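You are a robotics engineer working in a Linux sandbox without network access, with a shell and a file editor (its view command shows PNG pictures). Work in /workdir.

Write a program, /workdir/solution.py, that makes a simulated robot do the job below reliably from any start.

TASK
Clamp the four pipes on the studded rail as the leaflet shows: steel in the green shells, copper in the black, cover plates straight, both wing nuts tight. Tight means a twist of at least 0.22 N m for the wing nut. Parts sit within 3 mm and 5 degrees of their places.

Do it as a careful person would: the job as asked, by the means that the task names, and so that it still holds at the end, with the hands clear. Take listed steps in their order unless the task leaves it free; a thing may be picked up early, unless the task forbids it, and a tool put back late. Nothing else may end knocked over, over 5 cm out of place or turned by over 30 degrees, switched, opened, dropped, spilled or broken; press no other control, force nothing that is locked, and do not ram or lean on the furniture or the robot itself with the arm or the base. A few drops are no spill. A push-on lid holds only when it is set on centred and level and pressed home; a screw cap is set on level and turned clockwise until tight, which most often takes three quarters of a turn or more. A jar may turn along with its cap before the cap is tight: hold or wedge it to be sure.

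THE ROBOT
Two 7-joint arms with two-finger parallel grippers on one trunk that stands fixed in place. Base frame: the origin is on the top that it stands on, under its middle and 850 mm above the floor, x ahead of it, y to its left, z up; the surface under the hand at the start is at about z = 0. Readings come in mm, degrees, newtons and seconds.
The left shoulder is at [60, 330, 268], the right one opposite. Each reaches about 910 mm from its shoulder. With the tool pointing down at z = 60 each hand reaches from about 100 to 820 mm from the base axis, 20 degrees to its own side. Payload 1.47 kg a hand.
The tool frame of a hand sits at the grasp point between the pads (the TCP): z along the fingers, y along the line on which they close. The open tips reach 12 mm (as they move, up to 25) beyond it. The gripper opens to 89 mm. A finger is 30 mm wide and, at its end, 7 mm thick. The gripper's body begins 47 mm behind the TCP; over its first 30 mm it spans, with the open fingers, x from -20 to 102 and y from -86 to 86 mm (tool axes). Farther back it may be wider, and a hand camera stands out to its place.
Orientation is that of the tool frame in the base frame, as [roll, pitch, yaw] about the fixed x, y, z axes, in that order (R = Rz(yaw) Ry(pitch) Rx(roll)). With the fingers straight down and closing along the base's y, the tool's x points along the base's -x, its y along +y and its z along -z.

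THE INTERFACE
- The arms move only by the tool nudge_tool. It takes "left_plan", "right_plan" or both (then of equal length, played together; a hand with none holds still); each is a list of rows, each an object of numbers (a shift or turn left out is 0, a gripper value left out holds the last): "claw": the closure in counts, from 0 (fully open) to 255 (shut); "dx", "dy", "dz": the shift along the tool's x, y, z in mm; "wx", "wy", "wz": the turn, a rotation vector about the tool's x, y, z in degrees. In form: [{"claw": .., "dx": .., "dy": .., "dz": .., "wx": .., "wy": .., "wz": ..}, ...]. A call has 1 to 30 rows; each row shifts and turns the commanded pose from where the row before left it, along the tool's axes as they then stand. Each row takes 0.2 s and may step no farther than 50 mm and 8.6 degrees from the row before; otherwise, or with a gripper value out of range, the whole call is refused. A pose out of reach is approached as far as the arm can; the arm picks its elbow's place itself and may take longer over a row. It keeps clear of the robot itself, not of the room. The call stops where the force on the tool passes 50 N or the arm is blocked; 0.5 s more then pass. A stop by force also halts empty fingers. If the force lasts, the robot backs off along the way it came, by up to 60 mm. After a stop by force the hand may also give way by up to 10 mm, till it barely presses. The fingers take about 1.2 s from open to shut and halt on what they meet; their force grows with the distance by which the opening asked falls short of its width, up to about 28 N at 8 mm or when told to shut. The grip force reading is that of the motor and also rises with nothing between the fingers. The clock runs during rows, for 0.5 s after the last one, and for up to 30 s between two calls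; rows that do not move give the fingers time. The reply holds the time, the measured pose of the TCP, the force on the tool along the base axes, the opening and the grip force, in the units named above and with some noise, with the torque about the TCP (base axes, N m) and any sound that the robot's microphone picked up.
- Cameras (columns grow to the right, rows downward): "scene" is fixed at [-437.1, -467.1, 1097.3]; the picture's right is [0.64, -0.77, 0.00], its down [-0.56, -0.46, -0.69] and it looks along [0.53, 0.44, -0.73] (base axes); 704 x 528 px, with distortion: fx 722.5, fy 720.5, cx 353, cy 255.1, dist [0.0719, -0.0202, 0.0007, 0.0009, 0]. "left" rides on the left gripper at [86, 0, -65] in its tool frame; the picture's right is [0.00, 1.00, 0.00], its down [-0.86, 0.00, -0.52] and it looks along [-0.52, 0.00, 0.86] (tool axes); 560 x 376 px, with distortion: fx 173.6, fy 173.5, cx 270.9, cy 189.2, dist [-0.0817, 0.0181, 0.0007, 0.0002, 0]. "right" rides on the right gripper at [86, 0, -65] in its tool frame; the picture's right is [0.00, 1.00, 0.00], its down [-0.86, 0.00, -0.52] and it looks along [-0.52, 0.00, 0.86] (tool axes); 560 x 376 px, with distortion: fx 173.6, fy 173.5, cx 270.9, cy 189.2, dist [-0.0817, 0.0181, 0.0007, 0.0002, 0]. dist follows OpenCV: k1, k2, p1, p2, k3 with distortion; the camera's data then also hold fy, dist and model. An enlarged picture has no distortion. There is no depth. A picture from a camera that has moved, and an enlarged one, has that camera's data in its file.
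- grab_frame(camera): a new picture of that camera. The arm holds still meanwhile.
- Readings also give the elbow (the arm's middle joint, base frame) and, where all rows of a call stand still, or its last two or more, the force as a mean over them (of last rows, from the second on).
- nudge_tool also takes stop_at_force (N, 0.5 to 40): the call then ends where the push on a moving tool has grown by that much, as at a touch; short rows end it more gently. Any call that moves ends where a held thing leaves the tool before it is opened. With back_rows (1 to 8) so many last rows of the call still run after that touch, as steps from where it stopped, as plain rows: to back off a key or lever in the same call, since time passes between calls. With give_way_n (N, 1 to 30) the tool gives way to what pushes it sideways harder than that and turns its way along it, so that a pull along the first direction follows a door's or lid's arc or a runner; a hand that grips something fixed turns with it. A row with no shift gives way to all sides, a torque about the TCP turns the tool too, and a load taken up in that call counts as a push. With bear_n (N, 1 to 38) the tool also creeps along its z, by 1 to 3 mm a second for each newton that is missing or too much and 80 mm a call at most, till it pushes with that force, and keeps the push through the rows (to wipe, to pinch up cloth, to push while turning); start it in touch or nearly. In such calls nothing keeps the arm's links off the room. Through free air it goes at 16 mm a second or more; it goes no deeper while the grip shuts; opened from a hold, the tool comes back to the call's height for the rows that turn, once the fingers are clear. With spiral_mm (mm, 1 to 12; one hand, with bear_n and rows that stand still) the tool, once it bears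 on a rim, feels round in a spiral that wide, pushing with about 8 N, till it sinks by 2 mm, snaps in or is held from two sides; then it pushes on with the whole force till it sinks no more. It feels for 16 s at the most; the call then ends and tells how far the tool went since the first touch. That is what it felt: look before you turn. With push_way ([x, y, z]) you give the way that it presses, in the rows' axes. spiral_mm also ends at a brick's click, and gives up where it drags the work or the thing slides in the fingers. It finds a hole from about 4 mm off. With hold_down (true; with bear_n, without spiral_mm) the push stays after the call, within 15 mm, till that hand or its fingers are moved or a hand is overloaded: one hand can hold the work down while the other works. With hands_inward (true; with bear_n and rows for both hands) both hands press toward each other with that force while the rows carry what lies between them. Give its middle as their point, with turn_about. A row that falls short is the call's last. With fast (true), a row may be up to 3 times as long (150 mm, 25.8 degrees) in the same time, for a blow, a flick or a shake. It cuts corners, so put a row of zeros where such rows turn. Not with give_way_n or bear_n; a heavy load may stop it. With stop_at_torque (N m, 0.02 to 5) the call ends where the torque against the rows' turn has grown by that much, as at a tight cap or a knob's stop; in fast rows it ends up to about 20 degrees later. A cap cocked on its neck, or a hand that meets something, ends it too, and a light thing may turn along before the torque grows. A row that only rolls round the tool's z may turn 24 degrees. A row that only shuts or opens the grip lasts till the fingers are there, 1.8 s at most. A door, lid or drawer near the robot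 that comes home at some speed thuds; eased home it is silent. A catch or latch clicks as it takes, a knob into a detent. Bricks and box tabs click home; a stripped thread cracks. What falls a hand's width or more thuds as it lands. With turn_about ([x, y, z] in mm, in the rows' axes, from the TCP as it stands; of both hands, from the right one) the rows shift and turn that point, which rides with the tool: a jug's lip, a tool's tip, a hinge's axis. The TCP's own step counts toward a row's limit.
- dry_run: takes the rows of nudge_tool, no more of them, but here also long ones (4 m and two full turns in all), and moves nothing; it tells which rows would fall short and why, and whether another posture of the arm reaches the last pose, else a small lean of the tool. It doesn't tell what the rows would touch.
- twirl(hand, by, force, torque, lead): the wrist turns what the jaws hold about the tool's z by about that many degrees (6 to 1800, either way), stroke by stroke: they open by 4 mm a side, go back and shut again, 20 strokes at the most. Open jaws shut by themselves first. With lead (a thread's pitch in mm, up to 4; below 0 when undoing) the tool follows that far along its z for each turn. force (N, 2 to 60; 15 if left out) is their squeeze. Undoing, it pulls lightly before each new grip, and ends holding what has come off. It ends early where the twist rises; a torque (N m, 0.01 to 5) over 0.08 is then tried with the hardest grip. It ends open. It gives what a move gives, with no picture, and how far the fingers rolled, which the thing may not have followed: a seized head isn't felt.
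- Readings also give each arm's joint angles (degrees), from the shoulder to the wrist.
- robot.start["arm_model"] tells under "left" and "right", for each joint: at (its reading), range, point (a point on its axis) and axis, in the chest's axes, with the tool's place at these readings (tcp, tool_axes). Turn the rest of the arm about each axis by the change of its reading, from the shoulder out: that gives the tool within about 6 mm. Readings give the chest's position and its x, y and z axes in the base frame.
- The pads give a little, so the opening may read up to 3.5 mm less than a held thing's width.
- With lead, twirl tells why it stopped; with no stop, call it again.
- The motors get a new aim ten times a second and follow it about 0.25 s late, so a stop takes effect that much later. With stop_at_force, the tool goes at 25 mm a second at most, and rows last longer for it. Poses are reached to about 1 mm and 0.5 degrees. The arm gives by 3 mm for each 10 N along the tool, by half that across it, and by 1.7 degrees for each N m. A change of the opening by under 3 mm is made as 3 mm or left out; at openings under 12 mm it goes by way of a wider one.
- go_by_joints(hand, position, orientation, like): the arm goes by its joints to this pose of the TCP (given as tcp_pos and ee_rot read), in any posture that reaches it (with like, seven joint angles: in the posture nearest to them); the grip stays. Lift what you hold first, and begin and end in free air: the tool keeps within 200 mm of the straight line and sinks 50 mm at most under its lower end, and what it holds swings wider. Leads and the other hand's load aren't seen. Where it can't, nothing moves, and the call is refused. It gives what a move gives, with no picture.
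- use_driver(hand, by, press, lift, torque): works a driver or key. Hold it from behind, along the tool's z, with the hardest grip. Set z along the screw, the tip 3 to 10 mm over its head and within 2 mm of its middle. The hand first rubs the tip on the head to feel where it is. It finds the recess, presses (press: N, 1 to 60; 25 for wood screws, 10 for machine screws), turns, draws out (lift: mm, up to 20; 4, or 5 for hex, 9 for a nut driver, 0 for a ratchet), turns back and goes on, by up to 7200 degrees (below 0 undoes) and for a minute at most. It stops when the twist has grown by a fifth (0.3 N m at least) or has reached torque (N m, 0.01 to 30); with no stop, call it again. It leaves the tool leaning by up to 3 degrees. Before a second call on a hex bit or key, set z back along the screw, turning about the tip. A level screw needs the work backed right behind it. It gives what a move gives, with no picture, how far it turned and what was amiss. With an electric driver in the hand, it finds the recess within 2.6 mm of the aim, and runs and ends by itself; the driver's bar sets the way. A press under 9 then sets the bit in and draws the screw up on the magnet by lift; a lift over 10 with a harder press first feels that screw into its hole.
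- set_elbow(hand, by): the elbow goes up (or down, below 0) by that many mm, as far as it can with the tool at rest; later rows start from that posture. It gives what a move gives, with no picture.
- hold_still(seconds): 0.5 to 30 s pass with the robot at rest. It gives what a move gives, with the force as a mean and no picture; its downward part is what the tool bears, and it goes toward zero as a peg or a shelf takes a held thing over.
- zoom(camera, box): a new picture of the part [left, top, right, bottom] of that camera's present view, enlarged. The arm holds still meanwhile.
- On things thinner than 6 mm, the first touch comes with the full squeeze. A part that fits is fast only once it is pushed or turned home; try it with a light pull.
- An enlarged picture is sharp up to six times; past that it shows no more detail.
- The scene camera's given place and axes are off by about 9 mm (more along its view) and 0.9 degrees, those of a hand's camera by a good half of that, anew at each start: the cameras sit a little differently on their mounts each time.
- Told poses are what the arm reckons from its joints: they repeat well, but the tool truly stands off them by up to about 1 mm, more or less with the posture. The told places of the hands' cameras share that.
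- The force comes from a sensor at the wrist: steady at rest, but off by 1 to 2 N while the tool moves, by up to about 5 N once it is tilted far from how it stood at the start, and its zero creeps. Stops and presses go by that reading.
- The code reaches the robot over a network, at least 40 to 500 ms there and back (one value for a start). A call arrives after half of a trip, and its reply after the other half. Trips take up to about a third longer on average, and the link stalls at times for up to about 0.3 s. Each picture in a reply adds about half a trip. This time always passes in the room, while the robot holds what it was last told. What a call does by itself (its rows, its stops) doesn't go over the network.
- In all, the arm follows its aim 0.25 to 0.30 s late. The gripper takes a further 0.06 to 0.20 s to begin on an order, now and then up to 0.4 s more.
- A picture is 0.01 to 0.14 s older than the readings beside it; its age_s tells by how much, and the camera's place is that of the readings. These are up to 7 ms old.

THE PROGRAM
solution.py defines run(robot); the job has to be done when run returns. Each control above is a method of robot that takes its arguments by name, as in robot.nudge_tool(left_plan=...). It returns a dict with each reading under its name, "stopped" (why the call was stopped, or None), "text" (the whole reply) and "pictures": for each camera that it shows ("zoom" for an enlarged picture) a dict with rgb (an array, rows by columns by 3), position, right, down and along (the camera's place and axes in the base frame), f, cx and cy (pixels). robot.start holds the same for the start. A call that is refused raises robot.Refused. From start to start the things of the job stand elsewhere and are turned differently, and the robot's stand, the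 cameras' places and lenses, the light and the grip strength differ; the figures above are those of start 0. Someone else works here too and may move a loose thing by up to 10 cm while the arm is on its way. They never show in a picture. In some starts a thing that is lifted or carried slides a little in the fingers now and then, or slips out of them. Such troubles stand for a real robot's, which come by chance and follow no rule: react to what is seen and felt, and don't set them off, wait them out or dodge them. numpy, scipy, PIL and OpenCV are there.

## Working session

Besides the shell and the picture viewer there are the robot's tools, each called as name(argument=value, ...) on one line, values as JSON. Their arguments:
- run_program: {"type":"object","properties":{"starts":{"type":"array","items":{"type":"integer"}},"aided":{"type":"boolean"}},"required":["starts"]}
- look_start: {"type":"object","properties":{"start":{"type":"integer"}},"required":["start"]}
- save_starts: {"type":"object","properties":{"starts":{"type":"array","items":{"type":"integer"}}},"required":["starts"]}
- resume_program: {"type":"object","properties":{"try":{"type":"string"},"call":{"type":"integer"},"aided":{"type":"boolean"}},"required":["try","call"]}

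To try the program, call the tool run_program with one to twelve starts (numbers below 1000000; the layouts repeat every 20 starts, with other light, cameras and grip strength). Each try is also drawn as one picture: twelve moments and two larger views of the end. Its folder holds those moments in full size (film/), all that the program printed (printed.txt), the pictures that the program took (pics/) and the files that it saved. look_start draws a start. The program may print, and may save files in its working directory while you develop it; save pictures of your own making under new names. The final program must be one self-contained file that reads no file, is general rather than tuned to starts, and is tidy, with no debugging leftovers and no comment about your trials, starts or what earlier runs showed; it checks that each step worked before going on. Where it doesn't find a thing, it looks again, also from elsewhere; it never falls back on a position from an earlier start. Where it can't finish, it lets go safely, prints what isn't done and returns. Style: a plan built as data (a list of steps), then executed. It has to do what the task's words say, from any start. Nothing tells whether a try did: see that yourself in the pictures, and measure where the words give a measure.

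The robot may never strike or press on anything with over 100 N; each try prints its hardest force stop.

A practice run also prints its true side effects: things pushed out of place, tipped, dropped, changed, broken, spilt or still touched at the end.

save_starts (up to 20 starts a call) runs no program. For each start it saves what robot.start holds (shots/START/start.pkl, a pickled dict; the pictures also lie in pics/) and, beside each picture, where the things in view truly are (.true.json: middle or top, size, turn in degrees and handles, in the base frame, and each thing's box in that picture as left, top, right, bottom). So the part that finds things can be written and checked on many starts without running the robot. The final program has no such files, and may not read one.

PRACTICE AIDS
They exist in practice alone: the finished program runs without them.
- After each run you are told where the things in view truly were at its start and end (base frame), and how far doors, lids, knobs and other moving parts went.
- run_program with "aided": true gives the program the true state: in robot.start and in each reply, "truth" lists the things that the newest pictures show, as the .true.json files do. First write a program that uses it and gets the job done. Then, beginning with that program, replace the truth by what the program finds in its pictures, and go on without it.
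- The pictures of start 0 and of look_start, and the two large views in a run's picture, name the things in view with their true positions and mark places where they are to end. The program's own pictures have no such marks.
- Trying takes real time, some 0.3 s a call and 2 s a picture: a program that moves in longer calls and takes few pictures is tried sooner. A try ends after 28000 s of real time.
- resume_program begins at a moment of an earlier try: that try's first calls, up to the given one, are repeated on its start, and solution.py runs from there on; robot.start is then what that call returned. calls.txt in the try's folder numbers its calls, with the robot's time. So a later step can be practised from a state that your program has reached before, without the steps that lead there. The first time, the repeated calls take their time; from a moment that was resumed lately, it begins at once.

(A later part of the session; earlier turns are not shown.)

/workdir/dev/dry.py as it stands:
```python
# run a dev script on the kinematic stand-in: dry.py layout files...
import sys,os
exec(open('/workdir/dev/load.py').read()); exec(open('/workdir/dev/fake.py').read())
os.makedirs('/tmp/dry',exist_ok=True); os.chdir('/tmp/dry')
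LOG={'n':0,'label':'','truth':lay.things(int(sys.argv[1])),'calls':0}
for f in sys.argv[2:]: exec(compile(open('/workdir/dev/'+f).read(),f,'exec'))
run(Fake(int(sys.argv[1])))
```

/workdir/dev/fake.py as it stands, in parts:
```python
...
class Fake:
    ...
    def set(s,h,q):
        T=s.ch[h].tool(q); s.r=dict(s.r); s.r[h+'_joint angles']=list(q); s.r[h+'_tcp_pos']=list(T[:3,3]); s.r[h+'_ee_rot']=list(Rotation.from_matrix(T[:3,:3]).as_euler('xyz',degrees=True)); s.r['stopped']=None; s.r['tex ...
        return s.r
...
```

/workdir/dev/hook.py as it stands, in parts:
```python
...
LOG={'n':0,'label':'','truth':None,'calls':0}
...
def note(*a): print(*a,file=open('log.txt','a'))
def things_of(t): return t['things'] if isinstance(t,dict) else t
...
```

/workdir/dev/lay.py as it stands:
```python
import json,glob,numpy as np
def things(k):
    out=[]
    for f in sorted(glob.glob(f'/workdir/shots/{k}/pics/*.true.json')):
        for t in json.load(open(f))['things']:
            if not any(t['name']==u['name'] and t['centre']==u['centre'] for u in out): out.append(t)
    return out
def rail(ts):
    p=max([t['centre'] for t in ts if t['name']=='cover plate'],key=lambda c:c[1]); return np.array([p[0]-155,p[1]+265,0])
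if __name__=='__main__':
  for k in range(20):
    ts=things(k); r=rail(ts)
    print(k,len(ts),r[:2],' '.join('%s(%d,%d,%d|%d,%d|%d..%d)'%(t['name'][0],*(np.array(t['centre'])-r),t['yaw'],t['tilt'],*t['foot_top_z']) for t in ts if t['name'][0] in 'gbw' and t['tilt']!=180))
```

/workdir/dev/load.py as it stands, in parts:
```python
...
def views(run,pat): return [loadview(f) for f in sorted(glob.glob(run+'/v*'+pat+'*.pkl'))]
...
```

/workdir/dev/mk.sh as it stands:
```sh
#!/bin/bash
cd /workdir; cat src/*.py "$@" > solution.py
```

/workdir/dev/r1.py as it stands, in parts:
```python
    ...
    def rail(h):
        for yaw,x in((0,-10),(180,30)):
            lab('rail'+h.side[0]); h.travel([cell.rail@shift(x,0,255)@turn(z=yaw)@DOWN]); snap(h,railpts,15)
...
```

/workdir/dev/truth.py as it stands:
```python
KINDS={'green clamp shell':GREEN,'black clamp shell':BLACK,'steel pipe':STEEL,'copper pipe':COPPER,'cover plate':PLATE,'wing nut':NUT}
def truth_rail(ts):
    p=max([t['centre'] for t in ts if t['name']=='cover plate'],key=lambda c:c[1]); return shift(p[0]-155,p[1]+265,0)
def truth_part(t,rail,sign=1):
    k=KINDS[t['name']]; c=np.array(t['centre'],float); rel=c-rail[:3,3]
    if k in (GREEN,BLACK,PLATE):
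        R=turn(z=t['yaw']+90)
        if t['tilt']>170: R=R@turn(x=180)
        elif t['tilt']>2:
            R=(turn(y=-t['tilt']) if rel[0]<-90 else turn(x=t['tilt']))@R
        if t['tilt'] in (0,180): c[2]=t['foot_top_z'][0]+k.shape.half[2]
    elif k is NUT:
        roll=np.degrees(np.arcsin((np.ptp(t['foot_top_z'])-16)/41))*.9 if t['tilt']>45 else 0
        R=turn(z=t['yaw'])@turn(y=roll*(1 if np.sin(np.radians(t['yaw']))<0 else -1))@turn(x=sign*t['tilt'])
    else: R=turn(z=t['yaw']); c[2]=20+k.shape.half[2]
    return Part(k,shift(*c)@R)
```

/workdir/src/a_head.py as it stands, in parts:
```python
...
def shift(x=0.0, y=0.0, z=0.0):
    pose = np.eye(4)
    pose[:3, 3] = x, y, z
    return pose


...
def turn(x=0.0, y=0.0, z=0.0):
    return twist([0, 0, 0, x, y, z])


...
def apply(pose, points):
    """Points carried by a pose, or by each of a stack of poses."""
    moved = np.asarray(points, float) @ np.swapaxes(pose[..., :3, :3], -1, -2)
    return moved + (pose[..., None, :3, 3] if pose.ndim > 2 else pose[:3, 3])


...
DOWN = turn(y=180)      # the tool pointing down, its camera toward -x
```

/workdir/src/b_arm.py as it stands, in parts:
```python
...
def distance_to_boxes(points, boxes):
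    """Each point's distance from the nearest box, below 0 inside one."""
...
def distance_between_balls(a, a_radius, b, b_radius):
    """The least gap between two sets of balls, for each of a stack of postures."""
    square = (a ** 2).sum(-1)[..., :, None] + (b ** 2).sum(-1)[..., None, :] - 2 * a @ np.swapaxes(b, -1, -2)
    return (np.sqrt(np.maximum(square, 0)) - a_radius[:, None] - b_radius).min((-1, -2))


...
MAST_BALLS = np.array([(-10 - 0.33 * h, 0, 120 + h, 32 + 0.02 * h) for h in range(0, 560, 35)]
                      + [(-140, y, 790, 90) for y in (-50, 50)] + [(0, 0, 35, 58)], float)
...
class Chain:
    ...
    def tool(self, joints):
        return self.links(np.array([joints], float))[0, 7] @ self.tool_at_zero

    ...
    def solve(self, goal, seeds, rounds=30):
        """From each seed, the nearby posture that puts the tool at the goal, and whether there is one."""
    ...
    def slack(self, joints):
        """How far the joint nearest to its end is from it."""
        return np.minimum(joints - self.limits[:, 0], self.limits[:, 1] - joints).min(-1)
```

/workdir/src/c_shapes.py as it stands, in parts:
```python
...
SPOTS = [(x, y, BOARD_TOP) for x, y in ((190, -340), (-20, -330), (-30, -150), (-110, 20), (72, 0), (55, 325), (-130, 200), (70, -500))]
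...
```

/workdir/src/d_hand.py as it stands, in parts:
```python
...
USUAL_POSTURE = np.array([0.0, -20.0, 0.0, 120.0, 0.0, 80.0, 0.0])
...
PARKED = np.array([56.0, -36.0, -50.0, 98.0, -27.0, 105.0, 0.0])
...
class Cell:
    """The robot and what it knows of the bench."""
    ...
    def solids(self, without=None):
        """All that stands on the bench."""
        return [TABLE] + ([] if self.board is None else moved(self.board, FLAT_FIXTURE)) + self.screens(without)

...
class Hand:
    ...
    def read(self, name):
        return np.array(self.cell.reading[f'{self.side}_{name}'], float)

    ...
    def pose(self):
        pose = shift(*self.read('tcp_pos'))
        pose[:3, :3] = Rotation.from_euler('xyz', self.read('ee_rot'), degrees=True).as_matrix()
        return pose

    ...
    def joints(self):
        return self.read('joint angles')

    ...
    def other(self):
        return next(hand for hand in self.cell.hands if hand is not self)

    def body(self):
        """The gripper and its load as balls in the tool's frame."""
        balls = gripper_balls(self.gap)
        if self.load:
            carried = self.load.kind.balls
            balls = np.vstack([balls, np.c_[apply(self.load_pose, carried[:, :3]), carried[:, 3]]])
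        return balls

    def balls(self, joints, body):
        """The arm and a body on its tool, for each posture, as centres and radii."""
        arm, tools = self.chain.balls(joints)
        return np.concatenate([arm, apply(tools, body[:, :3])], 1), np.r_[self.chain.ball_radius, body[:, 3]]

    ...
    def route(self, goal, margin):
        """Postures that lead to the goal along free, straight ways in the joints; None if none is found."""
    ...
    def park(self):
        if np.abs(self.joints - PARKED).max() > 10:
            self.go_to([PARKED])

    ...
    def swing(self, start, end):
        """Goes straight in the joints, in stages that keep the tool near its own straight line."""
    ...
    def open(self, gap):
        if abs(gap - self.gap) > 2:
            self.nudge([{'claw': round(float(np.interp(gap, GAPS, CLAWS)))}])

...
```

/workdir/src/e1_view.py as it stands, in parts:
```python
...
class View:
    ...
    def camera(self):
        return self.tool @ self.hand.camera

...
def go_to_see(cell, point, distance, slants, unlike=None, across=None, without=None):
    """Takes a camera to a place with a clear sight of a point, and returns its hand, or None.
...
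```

run_program(starts=[40,41,42,43,44,46,47,49,50,53], aided=true)

```text
start 40: the program ran to its end; ended at 105 s after 71 calls; force stops 0; side effects: none; picture: runs/016_start40/film.png
truly, at the start (base frame, mm): green clamp shell middle [257.0, 82.0, 21.0], turned 23.0 degrees; green clamp shell middle [106.0, 45.0, 9.0], turned -2.0 degrees; green clamp shell middle [190.0, -70.0, 21.0], turned -90.0 degrees; green clamp shell middle [190.0, -140.0, 21.0], turned -90.0 degrees; steel pipe middle [290.0, 495.0, 32.0], turned 0.0 degrees; steel pipe middle [290.0, 551.0, 32.0], turned 0.0 degrees; black clamp shell middle [118.0, 175.0, 16.0], turned -87.0 degrees; black clamp shell middle [291.0, 0.0, 19.0], turned -90.0 degrees; black clamp shell middle [291.0, -70.0, 19.0], turned -90.0 degrees; black clamp shell middle [291.0, -140.0, 19.0], turned -90.0 degrees; copper pipe middle [290.0, 604.0, 29.0], turned 0.0 degrees; copper pipe middle [290.0, 654.0, 29.0], turned 0.0 degrees; cover plate middle [390.0, -15.0, 24.0], turned -90.0 degrees; cover plate middle [390.0, -80.0, 24.0], turned -90.0 degrees; wing nut middle [503.0, -72.0, 20.0], turned 8.0 degrees; wing nut middle [427.0, -185.0, 10.0], turned 98.0 degrees
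truly, at the end (base frame, mm): green clamp shell middle [257.0, 82.0, 21.0], turned 23.0 degrees; green clamp shell middle [106.0, 45.0, 9.0], turned -2.0 degrees; green clamp shell middle [190.0, -70.0, 21.0], turned -90.0 degrees; green clamp shell middle [190.0, -140.0, 21.0], turned -90.0 degrees; steel pipe middle [290.0, 495.0, 32.0], turned 0.0 degrees; steel pipe middle [290.0, 551.0, 32.0], turned 0.0 degrees; black clamp shell middle [118.0, 175.0, 16.0], turned -87.0 degrees; black clamp shell middle [291.0, 0.0, 19.0], turned -90.0 degrees; black clamp shell middle [291.0, -70.0, 19.0], turned -90.0 degrees; black clamp shell middle [291.0, -140.0, 19.0], turned -90.0 degrees; copper pipe middle [290.0, 604.0, 29.0], turned 0.0 degrees; copper pipe middle [290.0, 654.0, 29.0], turned 0.0 degrees; cover plate middle [390.0, -15.0, 24.0], turned -90.0 degrees; cover plate middle [390.0, -80.0, 24.0], turned -90.0 degrees; wing nut middle [503.0, -72.0, 20.0], turned 8.0 degrees; wing nut middle [427.0, -185.0, 10.0], turned 98.0 degrees
board [ 3.22 -0.7  -0.2 ] [ 4.87 -1.2  -0.01] rail [ 0.51 -1.11 -0.04] 4 56.2 31 120
steel pipe [ 55. 245.  33.] 7
steel pipe [ 55. 301.  33.] 51
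copper pipe [ 55. 354.  29.] 4
copper pipe [ 55. 404.  29.] 4

start 41: the program crashed; ended at 87 s after 60 calls; force stops 0; side effects: none; picture: runs/016_start41/film.png
truly, at the start (base frame, mm): green clamp shell middle [117.0, 170.0, 18.0], turned -42.0 degrees; green clamp shell middle [190.0, -100.0, 21.0], turned -90.0 degrees; green clamp shell middle [190.0, -170.0, 21.0], turned -90.0 degrees; green clamp shell middle [190.0, -240.0, 21.0], turned -90.0 degrees; steel pipe middle [290.0, 395.0, 32.0], turned 0.0 degrees; steel pipe middle [290.0, 451.0, 32.0], turned 0.0 degrees; black clamp shell middle [291.0, -30.0, 19.0], turned -90.0 degrees; black clamp shell middle [312.0, -95.0, 19.0], turned -17.0 degrees; black clamp shell middle [291.0, -170.0, 19.0], turned -90.0 degrees; black clamp shell middle [291.0, -240.0, 19.0], turned -90.0 degrees; copper pipe middle [290.0, 504.0, 29.0], turned 0.0 degrees; copper pipe middle [290.0, 554.0, 29.0], turned 0.0 degrees; cover plate middle [390.0, -115.0, 24.0], turned -90.0 degrees; cover plate middle [390.0, -180.0, 24.0], turned -90.0 degrees; wing nut middle [485.0, -136.0, 20.0], turned 23.0 degrees; wing nut middle [368.0, -286.0, 9.0], turned -138.0 degrees
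truly, at the end (base frame, mm): green clamp shell middle [117.0, 170.0, 18.0], turned -42.0 degrees; green clamp shell middle [190.0, -100.0, 21.0], turned -90.0 degrees; green clamp shell middle [190.0, -170.0, 21.0], turned -90.0 degrees; green clamp shell middle [190.0, -240.0, 21.0], turned -90.0 degrees; steel pipe middle [290.0, 395.0, 32.0], turned 0.0 degrees; steel pipe middle [290.0, 451.0, 32.0], turned 0.0 degrees; black clamp shell middle [291.0, -30.0, 19.0], turned -90.0 degrees; black clamp shell middle [312.0, -95.0, 19.0], turned -17.0 degrees; black clamp shell middle [291.0, -170.0, 19.0], turned -90.0 degrees; black clamp shell middle [291.0, -240.0, 19.0], turned -90.0 degrees; copper pipe middle [290.0, 504.0, 29.0], turned 0.0 degrees; copper pipe middle [290.0, 554.0, 29.0], turned 0.0 degrees; cover plate middle [390.0, -115.0, 24.0], turned -90.0 degrees; cover plate middle [390.0, -180.0, 24.0], turned -90.0 degrees; wing nut middle [485.0, -136.0, 20.0], turned 23.0 degrees; wing nut middle [368.0, -286.0, 9.0], turned -138.0 degrees
Traceback (most recent call last):
  File "solution.py", line 483, in call
    reply = getattr(self.robot, control)(**arguments)
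Refused: it found no way there; nothing moved

The above exception was the direct cause of the following exception:

Traceback (most recent call last):
  File "solution.py", line 1384, in run
    V=survey(cell,[PLATE,GREEN,BLACK,NUT]); V+=survey(cell,[COPPER,STEEL],apply(cell.board,SPOTS[5]))
  File "solution.py", line 1133, in survey
    if hand := go_to_see(cell, spot, 310, (14, 4, 26), unlike=eyes.get(i)):
               ~~~~~~~~~^^^^^^^^^^^^^^^^^^^^^^^^^^^^^^^^^^^^^^^^^^^^^^^^^^
  File "solution.py", line 859, in go_to_see
    hand.travel([tool], postures[0][1])
    ~~~~~~~~~~~^^^^^^^^^^^^^^^^^^^^^^^^
  File "solution.py", line 635, in travel
    self.go_to([joints for _, joints in self.postures(poses, gripper_balls(self.gap), like=like)[:4]])
    ~~~~~~~~~~^^^^^^^^^^^^^^^^^^^^^^^^^^^^^^^^^^^^^^^^^^^^^^^^^^^^^^^^^^^^^^^^^^^^^^^^^^^^^^^^^^^^^^^^
  File "solution.py", line 647, in go_to
    self.swing(start, end)
    ~~~~~~~~~~^^^^^^^^^^^^
  File "solution.py", line 658, in swing
    reply = self.cell.call('go_by_joints', hand=self.side, position=self.aim[:3, 3].tolist(), like=end.tolist(),
  File "solution.py", line 1355, in _logging_call
    r=_call(self,control,**a)
  File "solution.py", line 485, in call
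    raise Trouble(f'{control} was refused: {refusal}') from refusal
<run_path>.Trouble: go_by_joints was refused: it found no way there; nothing moved

start 42: the program ran to its end; ended at 221 s after 154 calls; force stops 0; side effects: none; picture: runs/016_start42/film.png
truly, at the start (base frame, mm): green clamp shell middle [109.0, 222.0, 17.0], turned -91.0 degrees; green clamp shell middle [244.0, 90.0, 21.0], turned -63.0 degrees; green clamp shell middle [190.0, -70.0, 21.0], turned -90.0 degrees; green clamp shell middle [190.0, -140.0, 21.0], turned -90.0 degrees; steel pipe middle [290.0, 495.0, 32.0], turned 0.0 degrees; steel pipe middle [290.0, 551.0, 32.0], turned 0.0 degrees; black clamp shell middle [114.0, 64.0, 15.0], turned -92.0 degrees; black clamp shell middle [143.0, 120.0, 19.0], turned -93.0 degrees; black clamp shell middle [291.0, -70.0, 19.0], turned -90.0 degrees; black clamp shell middle [291.0, -140.0, 19.0], turned -90.0 degrees; copper pipe middle [290.0, 604.0, 29.0], turned 0.0 degrees; copper pipe middle [290.0, 654.0, 29.0], turned 0.0 degrees; cover plate middle [390.0, -15.0, 24.0], turned -90.0 degrees; cover plate middle [390.0, -80.0, 24.0], turned -90.0 degrees; wing nut middle [465.0, -185.0, 10.0], turned 100.0 degrees; wing nut middle [488.0, -51.0, 20.0], turned 3.0 degrees
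truly, at the end (base frame, mm): green clamp shell middle [109.0, 222.0, 17.0], turned -91.0 degrees; green clamp shell middle [244.0, 90.0, 21.0], turned -63.0 degrees; green clamp shell middle [190.0, -70.0, 21.0], turned -90.0 degrees; green clamp shell middle [190.0, -140.0, 21.0], turned -90.0 degrees; steel pipe middle [290.0, 495.0, 32.0], turned 0.0 degrees; steel pipe middle [290.0, 551.0, 32.0], turned 0.0 degrees; black clamp shell middle [114.0, 64.0, 15.0], turned -92.0 degrees; black clamp shell middle [143.0, 120.0, 19.0], turned -93.0 degrees; black clamp shell middle [291.0, -70.0, 19.0], turned -90.0 degrees; black clamp shell middle [291.0, -140.0, 19.0], turned -90.0 degrees; copper pipe middle [290.0, 604.0, 29.0], turned 0.0 degrees; copper pipe middle [290.0, 654.0, 29.0], turned 0.0 degrees; cover plate middle [390.0, -15.0, 24.0], turned -90.0 degrees; cover plate middle [390.0, -80.0, 24.0], turned -90.0 degrees; wing nut middle [465.0, -185.0, 10.0], turned 100.0 degrees; wing nut middle [488.0, -51.0, 20.0], turned 3.0 degrees
board [ 1.15  0.3  -0.1 ] [ 0.54 -0.45 -0.05] rail [-0.68 -0.39  0.04] 17 168.3 89 323
wing nut [ 253. -301.   20.] 137

start 43: the program ran to its end; ended at 100 s after 78 calls; force stops 0; side effects: none; picture: runs/016_start43/film.png
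truly, at the start (base frame, mm): green clamp shell middle [121.0, 176.0, 19.0], turned -118.0 degrees; green clamp shell middle [121.0, -103.0, 19.0], turned 110.0 degrees; green clamp shell middle [190.0, -170.0, 21.0], turned -90.0 degrees; green clamp shell middle [190.0, -240.0, 21.0], turned -90.0 degrees; steel pipe middle [290.0, 395.0, 32.0], turned 0.0 degrees; steel pipe middle [290.0, 451.0, 32.0], turned 0.0 degrees; black clamp shell middle [291.0, -30.0, 19.0], turned -90.0 degrees; black clamp shell middle [486.0, -118.0, 19.0], turned -13.0 degrees; black clamp shell middle [291.0, -170.0, 19.0], turned -90.0 degrees; black clamp shell middle [291.0, -240.0, 19.0], turned -90.0 degrees; copper pipe middle [290.0, 504.0, 29.0], turned 0.0 degrees; copper pipe middle [290.0, 554.0, 29.0], turned 0.0 degrees; cover plate middle [390.0, -115.0, 24.0], turned -90.0 degrees; cover plate middle [390.0, -180.0, 24.0], turned -90.0 degrees; wing nut middle [404.0, -288.0, 9.0], turned 146.0 degrees; wing nut middle [496.0, -265.0, 20.0], turned 60.0 degrees
truly, at the end (base frame, mm): green clamp shell middle [121.0, 176.0, 19.0], turned -118.0 degrees; green clamp shell middle [121.0, -103.0, 19.0], turned 110.0 degrees; green clamp shell middle [190.0, -170.0, 21.0], turned -90.0 degrees; green clamp shell middle [190.0, -240.0, 21.0], turned -90.0 degrees; steel pipe middle [290.0, 395.0, 32.0], turned 0.0 degrees; steel pipe middle [290.0, 451.0, 32.0], turned 0.0 degrees; black clamp shell middle [291.0, -30.0, 19.0], turned -90.0 degrees; black clamp shell middle [486.0, -118.0, 19.0], turned -13.0 degrees; black clamp shell middle [291.0, -170.0, 19.0], turned -90.0 degrees; black clamp shell middle [291.0, -240.0, 19.0], turned -90.0 degrees;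 copper pipe middle [290.0, 504.0, 29.0], turned 0.0 degrees; copper pipe middle [290.0, 554.0, 29.0], turned 0.0 degrees; cover plate middle [390.0, -115.0, 24.0], turned -90.0 degrees; cover plate middle [390.0, -180.0, 24.0], turned -90.0 degrees; wing nut middle [404.0, -288.0, 9.0], turned 146.0 degrees; wing nut middle [496.0, -265.0, 20.0], turned 60.0 degrees
board [ 2.26 -1.05  0.1 ] [ 1.65 -0.49  0.09] rail [-1.51 -0.32  0.12] 4 52.0 31 110
steel pipe [ 55. 301.  33.] 5

start 44: the program crashed; ended at 84 s after 50 calls; force stops 0; side effects: none; picture: runs/016_start44/film.png
truly, at the start (base frame, mm): green clamp shell middle [106.0, 7.0, 9.0], turned -1.0 degrees; green clamp shell middle [204.0, -58.0, 21.0], turned -153.0 degrees; green clamp shell middle [190.0, -170.0, 21.0], turned -90.0 degrees; green clamp shell middle [190.0, -240.0, 21.0], turned -90.0 degrees; steel pipe middle [290.0, 395.0, 32.0], turned 0.0 degrees; steel pipe middle [290.0, 451.0, 32.0], turned 0.0 degrees; black clamp shell middle [292.0, -8.0, 19.0], turned -168.0 degrees; black clamp shell middle [291.0, -100.0, 19.0], turned -90.0 degrees; black clamp shell middle [291.0, -170.0, 19.0], turned -90.0 degrees; black clamp shell middle [291.0, -240.0, 19.0], turned -90.0 degrees; copper pipe middle [290.0, 504.0, 29.0], turned 0.0 degrees; copper pipe middle [290.0, 554.0, 29.0], turned 0.0 degrees; cover plate middle [390.0, -115.0, 24.0], turned -90.0 degrees; cover plate middle [390.0, -180.0, 24.0], turned -90.0 degrees; wing nut middle [494.0, -271.0, 20.0], turned -20.0 degrees; wing nut middle [388.0, -230.0, 20.0], turned 17.0 degrees
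truly, at the end (base frame, mm): green clamp shell middle [106.0, 7.0, 9.0], turned -1.0 degrees; green clamp shell middle [204.0, -58.0, 21.0], turned -153.0 degrees; green clamp shell middle [190.0, -170.0, 21.0], turned -90.0 degrees; green clamp shell middle [190.0, -240.0, 21.0], turned -90.0 degrees; steel pipe middle [290.0, 395.0, 32.0], turned 0.0 degrees; steel pipe middle [290.0, 451.0, 32.0], turned 0.0 degrees; black clamp shell middle [292.0, -8.0, 19.0], turned -168.0 degrees; black clamp shell middle [291.0, -100.0, 19.0], turned -90.0 degrees; black clamp shell middle [291.0, -170.0, 19.0], turned -90.0 degrees; black clamp shell middle [291.0, -240.0, 19.0], turned -90.0 degrees; copper pipe middle [290.0, 504.0, 29.0], turned 0.0 degrees; copper pipe middle [290.0, 554.0, 29.0], turned 0.0 degrees; cover plate middle [390.0, -115.0, 24.0], turned -90.0 degrees; cover plate middle [390.0, -180.0, 24.0], turned -90.0 degrees; wing nut middle [494.0, -271.0, 20.0], turned -20.0 degrees; wing nut middle [388.0, -230.0, 20.0], turned 17.0 degrees
board [ 1.6  -1.52  0.02] [ 1.3  -0.31 -0.12] rail [ 0.68 -0.62  0.52] 3 66.0 30 129
steel pipe [ 55. 245.  33.] 6
steel pipe [ 55. 301.  33.] 8
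Traceback (most recent call last):
  File "solution.py", line 483, in call
    reply = getattr(self.robot, control)(**arguments)
Refused: it found no way there; nothing moved

The above exception was the direct cause of the following exception:

Traceback (most recent call last):
  File "solution.py", line 1395, in run
    hand=go_to_see(cell,point,185,(28,18,38,8),unlike=eye,across=part.pose[:3,0] if k.round else None,without=part)
  File "solution.py", line 859, in go_to_see
    hand.travel([tool], postures[0][1])
    ~~~~~~~~~~~^^^^^^^^^^^^^^^^^^^^^^^^
  File "solution.py", line 635, in travel
    self.go_to([joints for _, joints in self.postures(poses, gripper_balls(self.gap), like=like)[:4]])
    ~~~~~~~~~~^^^^^^^^^^^^^^^^^^^^^^^^^^^^^^^^^^^^^^^^^^^^^^^^^^^^^^^^^^^^^^^^^^^^^^^^^^^^^^^^^^^^^^^^
  File "solution.py", line 647, in go_to
    self.swing(start, end)
    ~~~~~~~~~~^^^^^^^^^^^^
  File "solution.py", line 655, in swing
    self.swing((start + end) / 2, end)
    ~~~~~~~~~~^^^^^^^^^^^^^^^^^^^^^^^^
  File "solution.py", line 658, in swing
    reply = self.cell.call('go_by_joints', hand=self.side, position=self.aim[:3, 3].tolist(), like=end.tolist(),
  File "solution.py", line 1355, in _logging_call
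    r=_call(self,control,**a)
  File "solution.py", line 485, in call
    raise Trouble(f'{control} was refused: {refusal}') from refusal
<run_path>.Trouble: go_by_joints was refused: it found no way there; nothing moved

start 46: the program ran to its end; ended at 175 s after 146 calls; force stops 0; side effects: none; picture: runs/016_start46/film.png
truly, at the start (base frame, mm): green clamp shell middle [170.0, 237.0, 19.0], turned 108.0 degrees; green clamp shell middle [258.0, 2.0, 21.0], turned 173.0 degrees; green clamp shell middle [240.0, -120.0, 21.0], turned -90.0 degrees; green clamp shell middle [240.0, -190.0, 21.0], turned -90.0 degrees; steel pipe middle [340.0, 445.0, 32.0], turned 0.0 degrees; steel pipe middle [340.0, 501.0, 32.0], turned 0.0 degrees; black clamp shell middle [341.0, 20.0, 19.0], turned -90.0 degrees; black clamp shell middle [423.0, -233.0, 17.0], turned -55.0 degrees; black clamp shell middle [341.0, -120.0, 19.0], turned -90.0 degrees; black clamp shell middle [341.0, -190.0, 19.0], turned -90.0 degrees; copper pipe middle [340.0, 554.0, 29.0], turned 0.0 degrees; copper pipe middle [340.0, 604.0, 29.0], turned 0.0 degrees; cover plate middle [440.0, -65.0, 24.0], turned -90.0 degrees; cover plate middle [440.0, -130.0, 24.0], turned -90.0 degrees; wing nut middle [541.0, -216.0, 20.0], turned -61.0 degrees; wing nut middle [552.0, -156.0, 20.0], turned 152.0 degrees
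truly, at the end (base frame, mm): green clamp shell middle [170.0, 237.0, 19.0], turned 108.0 degrees; green clamp shell middle [258.0, 2.0, 21.0], turned 173.0 degrees; green clamp shell middle [240.0, -120.0, 21.0], turned -90.0 degrees; green clamp shell middle [240.0, -190.0, 21.0], turned -90.0 degrees; steel pipe middle [340.0, 445.0, 32.0], turned 0.0 degrees; steel pipe middle [340.0, 501.0, 32.0], turned 0.0 degrees; black clamp shell middle [341.0, 20.0, 19.0], turned -90.0 degrees; black clamp shell middle [423.0, -233.0, 17.0], turned -55.0 degrees; black clamp shell middle [341.0, -120.0, 19.0], turned -90.0 degrees; black clamp shell middle [341.0, -190.0, 19.0], turned -90.0 degrees; copper pipe middle [340.0, 554.0, 29.0], turned 0.0 degrees; copper pipe middle [340.0, 604.0, 29.0], turned 0.0 degrees; cover plate middle [440.0, -65.0, 24.0], turned -90.0 degrees; cover plate middle [440.0, -130.0, 24.0], turned -90.0 degrees; wing nut middle [541.0, -216.0, 20.0], turned -61.0 degrees; wing nut middle [552.0, -156.0, 20.0], turned 152.0 degrees
board [-0.09  0.04  0.08] [ 0.32  0.29 -0.04] rail [ 0.33  0.07 -0.1 ] 17 137.8 87 294
steel pipe [ 55. 301.  33.] 8
copper pipe [ 55. 354.  29.] 4
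wing nut [ 267. -356.   20.] 62

start 47: the program ran to its end; ended at 159 s after 101 calls; force stops 0; side effects: none; picture: runs/016_start47/film.png
truly, at the start (base frame, mm): green clamp shell middle [169.0, -104.0, 18.0], turned -47.0 degrees; green clamp shell middle [240.0, -200.0, 21.0], turned -90.0 degrees; green clamp shell middle [240.0, -270.0, 21.0], turned -90.0 degrees; green clamp shell middle [240.0, -340.0, 21.0], turned -90.0 degrees; steel pipe middle [340.0, 295.0, 32.0], turned 0.0 degrees; steel pipe middle [340.0, 351.0, 32.0], turned 0.0 degrees; black clamp shell middle [546.0, -245.0, 19.0], turned 19.0 degrees; black clamp shell middle [171.0, 40.0, 17.0], turned -77.0 degrees; black clamp shell middle [341.0, -270.0, 19.0], turned -90.0 degrees; black clamp shell middle [341.0, -340.0, 19.0], turned -90.0 degrees; copper pipe middle [340.0, 404.0, 29.0], turned 0.0 degrees; copper pipe middle [340.0, 454.0, 29.0], turned 0.0 degrees; cover plate middle [440.0, -215.0, 24.0], turned -90.0 degrees; cover plate middle [440.0, -280.0, 24.0], turned -90.0 degrees; wing nut middle [318.0, -214.0, 20.0], turned 49.0 degrees; wing nut middle [504.0, -176.0, 20.0], turned 178.0 degrees
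truly, at the end (base frame, mm): green clamp shell middle [169.0, -104.0, 18.0], turned -47.0 degrees; green clamp shell middle [240.0, -200.0, 21.0], turned -90.0 degrees; green clamp shell middle [240.0, -270.0, 21.0], turned -90.0 degrees; green clamp shell middle [240.0, -340.0, 21.0], turned -90.0 degrees; steel pipe middle [340.0, 295.0, 32.0], turned 0.0 degrees; steel pipe middle [340.0, 351.0, 32.0], turned 0.0 degrees; black clamp shell middle [546.0, -245.0, 19.0], turned 19.0 degrees; black clamp shell middle [171.0, 40.0, 17.0], turned -77.0 degrees; black clamp shell middle [341.0, -270.0, 19.0], turned -90.0 degrees; black clamp shell middle [341.0, -340.0, 19.0], turned -90.0 degrees; copper pipe middle [340.0, 404.0, 29.0], turned 0.0 degrees; copper pipe middle [340.0, 454.0, 29.0], turned 0.0 degrees; cover plate middle [440.0, -215.0, 24.0], turned -90.0 degrees; cover plate middle [440.0, -280.0, 24.0], turned -90.0 degrees; wing nut middle [318.0, -214.0, 20.0], turned 49.0 degrees; wing nut middle [504.0, -176.0, 20.0], turned 178.0 degrees
board [4.79 0.09 0.21] [ 2.   -0.27  0.07] rail [-0.04 -0.66  0.03] 6 92.0 49 197
steel pipe [ 55. 245.  33.] 7
steel pipe [ 55. 301.  33.] 50

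start 49: the program ran to its end; ended at 195 s after 141 calls; force stops 0; side effects: none; picture: runs/016_start49/film.png
truly, at the start (base frame, mm): green clamp shell middle [167.0, 2.0, 15.0], turned 0.0 degrees; green clamp shell middle [201.0, -125.0, 21.0], turned -70.0 degrees; green clamp shell middle [240.0, -220.0, 21.0], turned -90.0 degrees; green clamp shell middle [240.0, -290.0, 21.0], turned -90.0 degrees; steel pipe middle [340.0, 345.0, 32.0], turned 0.0 degrees; steel pipe middle [340.0, 401.0, 32.0], turned 0.0 degrees; black clamp shell middle [319.0, -63.0, 19.0], turned -36.0 degrees; black clamp shell middle [522.0, -139.0, 19.0], turned 58.0 degrees; black clamp shell middle [341.0, -220.0, 19.0], turned -90.0 degrees; black clamp shell middle [341.0, -290.0, 19.0], turned -90.0 degrees; copper pipe middle [340.0, 454.0, 29.0], turned 0.0 degrees; copper pipe middle [340.0, 504.0, 29.0], turned 0.0 degrees; cover plate middle [440.0, -165.0, 24.0], turned -90.0 degrees; cover plate middle [440.0, -230.0, 24.0], turned -90.0 degrees; wing nut middle [318.0, -145.0, 20.0], turned 18.0 degrees; wing nut middle [565.0, -233.0, 20.0], turned 88.0 degrees
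truly, at the end (base frame, mm): green clamp shell middle [167.0, 2.0, 15.0], turned 0.0 degrees; green clamp shell middle [201.0, -125.0, 21.0], turned -70.0 degrees; green clamp shell middle [240.0, -220.0, 21.0], turned -90.0 degrees; green clamp shell middle [240.0, -290.0, 21.0], turned -90.0 degrees; steel pipe middle [340.0, 345.0, 32.0], turned 0.0 degrees; steel pipe middle [340.0, 401.0, 32.0], turned 0.0 degrees; black clamp shell middle [319.0, -63.0, 19.0], turned -36.0 degrees; black clamp shell middle [522.0, -139.0, 19.0], turned 58.0 degrees; black clamp shell middle [341.0, -220.0, 19.0], turned -90.0 degrees; black clamp shell middle [341.0, -290.0, 19.0], turned -90.0 degrees; copper pipe middle [340.0, 454.0, 29.0], turned 0.0 degrees; copper pipe middle [340.0, 504.0, 29.0], turned 0.0 degrees; cover plate middle [440.0, -165.0, 24.0], turned -90.0 degrees; cover plate middle [440.0, -230.0, 24.0], turned -90.0 degrees; wing nut middle [318.0, -145.0, 20.0], turned 18.0 degrees; wing nut middle [565.0, -233.0, 20.0], turned 88.0 degrees
board [ 2.67  3.   -0.28] [ 0.6   0.41 -0.06] rail [-0.05 -0.15 -0.27] 17 164.1 88 307
steel pipe [ 55. 301.  33.] 5
wing nut [  33. -245.   20.] 261

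start 50: the program ran to its end; ended at 91 s after 69 calls; force stops 0; side effects: none; picture: runs/016_start50/film.png
truly, at the start (base frame, mm): green clamp shell middle [228.0, -66.0, 21.0], turned -14.0 degrees; green clamp shell middle [183.0, 40.0, 21.0], turned 30.0 degrees; green clamp shell middle [240.0, -170.0, 21.0], turned -90.0 degrees; green clamp shell middle [240.0, -240.0, 21.0], turned -90.0 degrees; steel pipe middle [340.0, 395.0, 32.0], turned 0.0 degrees; steel pipe middle [340.0, 451.0, 32.0], turned 0.0 degrees; black clamp shell middle [157.0, 182.0, 7.0], turned -177.0 degrees; black clamp shell middle [406.0, -256.0, 19.0], turned 180.0 degrees; black clamp shell middle [341.0, -170.0, 19.0], turned -90.0 degrees; black clamp shell middle [341.0, -240.0, 19.0], turned -90.0 degrees; copper pipe middle [340.0, 504.0, 29.0], turned 0.0 degrees; copper pipe middle [340.0, 554.0, 29.0], turned 0.0 degrees; cover plate middle [440.0, -115.0, 24.0], turned -90.0 degrees; cover plate middle [440.0, -180.0, 24.0], turned -90.0 degrees; wing nut middle [262.0, -289.0, 8.0], turned 47.0 degrees; wing nut middle [545.0, -204.0, 20.0], turned 143.0 degrees
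truly, at the end (base frame, mm): green clamp shell middle [228.0, -66.0, 21.0], turned -14.0 degrees; green clamp shell middle [183.0, 40.0, 21.0], turned 30.0 degrees; green clamp shell middle [240.0, -170.0, 21.0], turned -90.0 degrees; green clamp shell middle [240.0, -240.0, 21.0], turned -90.0 degrees; steel pipe middle [340.0, 395.0, 32.0], turned 0.0 degrees; steel pipe middle [340.0, 451.0, 32.0], turned 0.0 degrees; black clamp shell middle [157.0, 182.0, 7.0], turned -177.0 degrees; black clamp shell middle [406.0, -256.0, 19.0], turned 180.0 degrees; black clamp shell middle [341.0, -170.0, 19.0], turned -90.0 degrees; black clamp shell middle [341.0, -240.0, 19.0], turned -90.0 degrees; copper pipe middle [340.0, 504.0, 29.0], turned 0.0 degrees; copper pipe middle [340.0, 554.0, 29.0], turned 0.0 degrees; cover plate middle [440.0, -115.0, 24.0], turned -90.0 degrees; cover plate middle [440.0, -180.0, 24.0], turned -90.0 degrees; wing nut middle [262.0, -289.0, 8.0], turned 47.0 degrees; wing nut middle [545.0, -204.0, 20.0], turned 143.0 degrees
board [ 1.89 -0.   -0.29] [-0.61 -0.9  -0.16] rail [-0.33 -0.45 -0.46] 4 53.6 35 136
steel pipe [ 55. 245.  33.] 7
steel pipe [ 55. 301.  33.] 52

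start 53: the program ran to its end; ended at 104 s after 75 calls; force stops 0; side effects: none; picture: runs/016_start53/film.png
truly, at the start (base frame, mm): green clamp shell middle [278.0, -32.0, 21.0], turned 85.0 degrees; green clamp shell middle [240.0, -150.0, 21.0], turned -90.0 degrees; green clamp shell middle [240.0, -220.0, 21.0], turned -90.0 degrees; green clamp shell middle [240.0, -290.0, 21.0], turned -90.0 degrees; steel pipe middle [340.0, 345.0, 32.0], turned 0.0 degrees; steel pipe middle [340.0, 401.0, 32.0], turned 0.0 degrees; black clamp shell middle [341.0, -80.0, 19.0], turned -90.0 degrees; black clamp shell middle [550.0, -154.0, 19.0], turned 11.0 degrees; black clamp shell middle [341.0, -220.0, 19.0], turned -90.0 degrees; black clamp shell middle [341.0, -290.0, 19.0], turned -90.0 degrees; copper pipe middle [340.0, 454.0, 29.0], turned 0.0 degrees; copper pipe middle [340.0, 504.0, 29.0], turned 0.0 degrees; cover plate middle [440.0, -165.0, 24.0], turned -90.0 degrees; cover plate middle [440.0, -230.0, 24.0], turned -90.0 degrees; wing nut middle [541.0, -294.0, 20.0], turned -117.0 degrees; wing nut middle [471.0, -345.0, 7.0], turned 44.0 degrees
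truly, at the end (base frame, mm): green clamp shell middle [278.0, -32.0, 21.0], turned 85.0 degrees; green clamp shell middle [240.0, -150.0, 21.0], turned -90.0 degrees; green clamp shell middle [240.0, -220.0, 21.0], turned -90.0 degrees; green clamp shell middle [240.0, -290.0, 21.0], turned -90.0 degrees; steel pipe middle [340.0, 345.0, 32.0], turned 0.0 degrees; steel pipe middle [340.0, 401.0, 32.0], turned 0.0 degrees; black clamp shell middle [341.0, -80.0, 19.0], turned -90.0 degrees; black clamp shell middle [550.0, -154.0, 19.0], turned 11.0 degrees; black clamp shell middle [341.0, -220.0, 19.0], turned -90.0 degrees; black clamp shell middle [341.0, -290.0, 19.0], turned -90.0 degrees; copper pipe middle [340.0, 454.0, 29.0], turned 0.0 degrees; copper pipe middle [340.0, 504.0, 29.0], turned 0.0 degrees; cover plate middle [440.0, -165.0, 24.0], turned -90.0 degrees; cover plate middle [440.0, -230.0, 24.0], turned -90.0 degrees; wing nut middle [541.0, -294.0, 20.0], turned -117.0 degrees; wing nut middle [471.0, -345.0, 7.0], turned 44.0 degrees
board [ 0.87 -0.48 -0.02] [-0.34 -0.58 -0.04] rail [-0.02 -0.19  0.03] 4 54.8 35 144
steel pipe [ 55. 245.  33.] 5
steel pipe [ 55. 301.  33.] 51
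wing nut [ 256. -394.   20.] 88
```

```bash
cd /workdir; for s in 41 44; do tail -n 4 runs/016_start$s/calls.txt | cut -c1-400; done; ls runs/016_start41 | head -70 | tr '\n' ' '; cat runs/016_start40/log.txt
```

```text
56 82.2 s zoom
57 82.8 s zoom
58 84.1 s zoom
59 85.4 s zoom
46 78.6 s zoom
47 80.7 s go_by_joints
48 81.1 s zoom
49 83.2 s go_by_joints
calls.txt film film.png log.txt pics printed.txt solution.py v001_calibrate-r.pkl v002_calibrate-r.pkl v003_calibrate-l.pkl v004_calibrate-l.pkl v005_findboard-r.pkl v006_findrail-r.pkl v007_findrail-r.pkl v008_survey-r.pkl v009_discover-r-cover.pkl v010_discover-r-cover.pkl v011_discover-r-black.pkl v012_discover-r-black.pkl v013_discover-r-black.pkl v014_discover-r-black.pkl v015_discover-r-wing.pkl v016_discover-r-wing.pkl v017_discover-r-wing.pkl v018_discover-r-wing.pkl v019_survey-r.pkl v020_discover-r-green.pkl v021_discover-r-green.pkl v022_discover-r-green.pkl v023_discover-r-wing.pkl v024_discover-r-wing.pkl v025_discover-r-wing.pkl v026_survey-r.pkl v027_discover-r-green.pkl v028_discover-r-wing.pkl v029_discover-r-wing.pkl v030_discover-r-wing.pkl v031_survey-r.pkl v032_discover-r-wing.pkl v033_discover-r-wing.pkl v034_discover-r-wing.pkl v035_survey-r.pkl v036_discover-r-wing.pkl v037_discover-r-wing.pkl v038_discover-r-wing.pkl v039_survey-l.pkl v040_discover-l-wing.pkl v041_discover-l-wing.pkl v042_discover-l-wing.pkl   identify ['v009_discover-r-cover'] [ 154. -266.   23.] -> [ 150.6 -266.    23.5] up [-0. -0.  1.] q 0.61 e 189
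  identify ['v010_discover-r-cover'] [ 154. -331.   23.] -> [ 150.6 -330.9   23.5] up [0. 0. 1.] q 0.63 e 155
  identify ['v011_discover-r-black'] [  67. -252.   20.] -> [  51.4 -251.    19.3] up [-0. -0.  1.] q 0.66 e 266
  identify ['v012_discover-r-black'] [  67. -392.   20.] -> [  51.4 -391.1   19.3] up [-0.  0. -1.] q 0.73 e 198
  identify ['v013_discover-r-black'] [  63. -320.   20.] -> [  51.4 -321.2   19.3] up [ 0. -0. -1.] q 0.68 e 188
  identify ['v014_discover-r-wing'] [ 186. -437.   20.] -> [ 187.7 -436.1    9.8] up [0.41 0.91 0.08] q 0.47 e 92
  identify ['v015_discover-r-wing'] [ 287. -321.   20.] -> [ 262.8 -322.2   20. ] up [-0.  1.  0.] q 0.62 e 106
  identify ['v017_discover-r-green'] [  15. -164.   20.] -> [  17.4 -168.4   21. ] up [-0. -0.  1.] q 0.71 e 362
  identify ['v018_discover-r-green'] [ -45. -392.   20.] -> [ -49.1 -390.3   21. ] up [ 0.  0. -1.] q 0.82 e 275
  identify ['v019_discover-r-green'] [-129. -208.   20.] -> [-133.6 -205.8    9. ] up [-0.  0.  1.] q 0.52 e 232
  identify ['v020_discover-r-green'] [ -49. -320.   20.] -> [ -49.3 -320.3   21. ] up [ 0.  0. -1.] q 0.98 e 245
  identify ['v021_discover-r-black'] [ 88. -68.  20.] -> [ 93.  -43.1  22.7] up [ 0.05  0.1  -0.99] q 0.08 e 22
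  identify ['v022_discover-r-black'] [100. -16.  20.] -> [94.7  5.9 19.3] up [ 0. -0. -1.] q 0.05 e 10
  identify ['v023_discover-r-black'] [ 143. -221.   20.] -> [ 117.6 -201.8   46. ] up [-1. -0.  0.] q -0.21 e -33
  identify ['v025_discover-r-black'] [-108.  -76.   20.] -> [-121.2  -76.2   16.7] up [ 0.27 -0.03  0.96] q 0.55 e 265
  identify ['v027_discover-l-copper'] [ 56. 354.  29.] -> [ 55.9 354.2  29. ] up [ 0. -0.  1.] q 0.74 e 372
  identify ['v028_discover-l-copper'] [ 56. 404.  29.] -> [ 55.8 402.8  29. ] up [ 0. -0.  1.] q 0.64 e 321
  identify ['v029_discover-l-steel'] [ 56. 245.  33.] -> [ 56.  250.7  32.5] up [ 0. -0.  1.] q 0.34 e 171
  identify ['v030_discover-l-steel'] [ 56. 301.  33.] -> [ 56.  250.6  32.5] up [0. 0. 1.] q 0.32 e 127
  identify ['v031_discover-l-steel'] [-55. 304.  20.] -> [-78.1 307.3  24.6] up [-0.01 -0.24  0.97] q 0.42 e 209
```

```bash
cd /workdir; cat >> dev/fake.py <<'E'

def restore(v,k):
    """A cell on the stand-in in the state of a saved view."""
    robot=Fake(k); cell=Cell(robot); cell.board,cell.rail,cell.parts=v.cell.board,v.cell.rail,v.cell.parts
    for i,h in enumerate(cell.hands):
        if 'joints' in v.d: q=v.d['joints'][i]
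        else:
            B=np.array([p[:3,3] for p,_ in v.d['robot'][20*i:20*i+20]])
            if h.side==v.hand.side:
                Q,ok=h.chain.solve(v.tool,USUAL_POSTURE+50*np.random.default_rng(1).normal(0,1,(1500,7))); Q=Q[ok&(h.chain.slack(Q)>0)]
                e=np.abs(h.chain.balls(Q)[0][:,:20]-B).max((1,2)); q=Q[e.argmin()]
            else: q=PARKED
        cell.reading=robot.set(h.side,q); h.aim=h.pose
    return robot,cell
def why(h,q):
    c,r=h.balls(np.array([q]),h.body()); link=np.r_[h.chain.ball_link,np.full(len(h.body()),7)]; m,far,near=link>1,link>4,link<3
    oc,orr=h.other.balls(h.other.joints[None],h.other.body())
    return 'bench %.0f other %.0f mast %.0f self %.0f slack %.0f'%((distance_to_boxes(c[:,m],h.cell.solids())-r[m]).min(),distance_between_balls(c,r,oc[0],orr)[0],distance_between_balls(c[:,m],r[m],MAST_BALLS[:,:3],MAST_BALLS[:,3])[0],distance_between_balls(c[:,far],r[far],c[:,near],r[near])[0],h.chain.slack(q))
E
cat > dev/tmp.py <<'E'
exec(open('/workdir/dev/load.py').read()); exec(open('/workdir/dev/fake.py').read()); LOG={}
old=Fake.go_by_joints
def g(s,hand,position,orientation,like):
    h=[x for x in cell.hands if x.side==hand][0]
    print('go',hand,np.round(h.pose[:3,3]),np.round(position),np.round(h.joints),np.round(like))
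    for q in np.linspace(h.joints,like,5): print('     ',why(h,q),h.chain.tool(q)[:3,3].round())
    return old(s,hand,position,orientation,like)
Fake.go_by_joints=g
v=views('runs/016_start41','')[-1]; robot,cell=restore(v,1)
go_to_see(cell,apply(cell.board,SPOTS[6]),310,(14,4,26))
V=views('runs/016_start44',''); print([(v.name,v.x.get('part')) for v in V[-4:]]); v=V[-1]; robot,cell=restore(v,4)
print([p.kind.name for p in cell.parts])
part=cell.parts[v.x['part']]
go_to_see(cell,part.pose[:3,3],185,(28,18,38,8),unlike=v.camera[:3,3],without=part)
E
python3 dev/tmp.py
```

```text
go left [277. 481. 250.] [153. 351. 226.] [  3. -50. -29. 148. -22.  79. -12.] [ 36. -99. -18. 165. -19. 113.  31.]
      bench 127 other 421 mast 166 self 132 slack 31 [277. 481. 250.]
      bench 109 other 425 mast 170 self 123 slack 26 [252. 425. 255.]
      bench 123 other 427 mast 175 self 85 slack 22 [219. 386. 253.]
      bench 106 other 431 mast 176 self 51 slack 18 [184. 362. 243.]
      bench 106 other 437 mast 180 self 20 slack 14 [153. 351. 226.]
[('v029_discover-l-steel', None), ('v030_discover-l-steel', None), ('v031_run-r-wing', 6), ('v032_run-r-wing', 6)]
['cover plate', 'cover plate', 'black shell', 'black shell', 'black shell', 'black shell', 'wing nut', 'green shell', 'green shell', 'green shell', 'green shell', 'wing nut', 'copper pipe', 'copper pipe', 'steel pipe', 'steel pipe']
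go right [ 474. -284.  130.] [ 470. -333.  118.] [ 32.  -2. -25. 137.  -1.  45. -23.] [ 25.  -2. -25. 139.  -1.  43.   1.]
      bench 30 other 434 mast 178 self 156 slack 42 [ 474. -284.  130.]
      bench 34 other 432 mast 177 self 155 slack 42 [ 473. -296.  127.]
      bench 40 other 431 mast 177 self 154 slack 41 [ 473. -309.  124.]
      bench 39 other 430 mast 176 self 153 slack 41 [ 471. -321.  121.]
      bench 36 other 429 mast 176 self 152 slack 40 [ 470. -333.  118.]
```

```bash
cd /workdir; cat > dev/tmp.py <<'E'
exec(open('/workdir/dev/load.py').read()); exec(open('/workdir/dev/fake.py').read()); LOG={}
old=Fake.go_by_joints
def g(s,hand,position,orientation,like):
    h=[x for x in cell.hands if x.side==hand][0]
    print('go',hand,np.round(h.pose[:3,3]),np.round(position),np.round(h.joints),np.round(like))
    for q in np.linspace(h.joints,like,5): print('     ',why(h,q),h.chain.tool(q)[:3,3].round(),h.chain.tool(q)[:3,2].round(2))
    return old(s,hand,position,orientation,like)
Fake.go_by_joints=g
V=views('runs/016_start44',''); v=V[-1]; robot,cell=restore(v,4)
part=cell.parts[11]
go_to_see(cell,part.pose[:3,3],185,(28,18,38,8),without=part)
E
python3 dev/tmp.py
```

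```text
go right [ 474. -284.  130.] [ 390. -230.  118.] [ 32.  -2. -25. 137.  -1.  45. -23.] [ 30. -14. -14. 151.  -5.  43.  -9.]
      bench 30 other 434 mast 178 self 156 slack 42 [ 474. -284.  130.] [ 0. -0. -1.]
      bench 49 other 433 mast 178 self 149 slack 39 [ 453. -267.  128.] [-0.    0.01 -1.  ]
      bench 69 other 433 mast 178 self 141 slack 35 [ 433. -252.  125.] [-0.    0.01 -1.  ]
      bench 79 other 433 mast 178 self 133 slack 31 [ 411. -240.  122.] [-0.    0.01 -1.  ]
      bench 80 other 433 mast 177 self 125 slack 28 [ 390. -230.  118.] [ 0. -0. -1.]
```

```bash
cd /workdir; cat >> dev/tmp.py <<'E'
robot,cell=restore(v,4)
for part in cell.parts[7:11]:
    if abs(part.pose[2,2])<.999:
        print(part.pose); go_to_see(cell,part.pose[:3,3],185,(28,18,38,8),without=part); break
E
python3 dev/tmp.py | tail -n +7
```

```text
[[   0.99   -0.      0.15  191.42]
 [  -0.     -1.     -0.01 -170.03]
 [   0.15    0.01   -0.99   23.8 ]
 [   0.      0.      0.      1.  ]]
go right [ 474. -284.  130.] [ 279. -135.  229.] [ 32.  -2. -25. 137.  -1.  45. -23.] [ 13. -43.  16. 153.  27.  67. -25.]
      bench 30 other 434 mast 178 self 156 slack 42 [ 474. -284.  130.] [ 0. -0. -1.]
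      bench 83 other 430 mast 176 self 148 slack 38 [ 431. -228.  167.] [-0.02  0.13 -0.99]
      bench 66 other 428 mast 175 self 139 slack 34 [ 382. -185.  201.] [-0.03  0.22 -0.98]
      bench 55 other 426 mast 175 self 130 slack 30 [ 330. -154.  223.] [-0.04  0.26 -0.97]
      bench 83 other 384 mast 173 self 115 slack 26 [ 279. -135.  229.] [-0.05  0.25 -0.97]
go right [ 279. -135.  229.] [ 192. -170.  122.] [ 13. -43.  16. 153.  27.  67. -25.] [ -6. -84.  57. 169.  56.  90. -27.]
      bench 83 other 384 mast 173 self 115 slack 26 [ 279. -135.  229.] [-0.05  0.25 -0.97]
      bench 110 other 352 mast 169 self 94 slack 22 [ 237. -126.  217.] [-0.04  0.22 -0.98]
      bench 121 other 337 mast 165 self 73 slack 18 [ 208. -129.  192.] [-0.03  0.15 -0.99]
      bench 104 other 342 mast 130 self 42 slack 14 [ 193. -144.  158.] [-0.02  0.08 -1.  ]
      bench 73 other 367 mast 105 self 9 slack 10 [ 192. -170.  122.] [ 0.  0. -1.]
```

```bash
cd /workdir; cat > dev/p4.py <<'E'
def why(h,q):
    c,r=h.balls(np.array([q]),h.body()); link=np.r_[h.chain.ball_link,np.full(len(h.body()),7)]; m,far,near=link>1,link>4,link<3
    return np.array([(distance_to_boxes(c[:,m],h.cell.solids())-r[m]).min(),distance_between_balls(c[:,m],r[m],MAST_BALLS[:,:3],MAST_BALLS[:,3])[0],distance_between_balls(c[:,far],r[far],c[:,near],r[near])[0],h.chain.slack(q)])
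def run(robot):
    cell=Cell(robot); ts=things_of(robot.start['truth']); cell.board=cell.rail=truth_rail(ts); cell.parts=[truth_part(t,cell.rail) for t in ts]
    rng=np.random.default_rng(int(cell.rail[1,3]+cell.rail[0,3])); out=[]
    h=cell.hands[0]; h.other.park(); h.park(); n=0
    while n<70:
        mast=n%3==2
        p=np.array([rng.uniform(60,260),rng.uniform(-150,100) if mast else rng.uniform(-480,-150),rng.uniform(60,260)])
        T=shift(*p)@turn(*rng.normal(0,8,2),0)@turn(z=rng.uniform(0,360))@DOWN
        Q,ok=h.chain.solve(T,USUAL_POSTURE+rng.normal(0,40,(6,7))); Q=Q[ok&(h.chain.slack(Q)>8)]
        for q in Q:
            w=why(h,q)
            if w[0]>15 and ((5<w[1]<60 and w[2]>60) if mast else (0<w[2]<55 and w[1]>60)): break
        else: continue
        way=h.route(q,6.)
        if way is None: continue
        n+=1; q0=h.joints
        try:
            for a,b in zip(way,way[1:]): h.swing(a,b)
            r='ok'
        except Trouble as e: r=str(e); h.aim=h.pose
        note(w,q.round(),h.joints.round(),r); out.append((q0,q,h.joints,r,w,h.gap))
    pickle.dump(out,open('probe.pkl','wb'))
E
dev/mk.sh dev/hook.py dev/truth.py dev/p4.py; python3 dev/dry.py 0 hook.py p4.py; tail -3 /tmp/dry/log.txt
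```

```text
[ 78.04 142.91  22.53  13.88] [ 56. -78.   1. 165.   3.  89. -64.] [ 56. -78.   1. 165.   3.  89. -64.] ok
[ 18.19  33.91 100.93  42.13] [-13. -48.  82. 137.  54.  69. 115.] [-13. -48.  82. 137.  54.  69. 115.] ok
[ 20.71 140.08  21.68  18.79] [ 87. -72.  -3. 160. -11.  93. -88.] [ 87. -72.  -3. 160. -11.  93. -88.] ok
```

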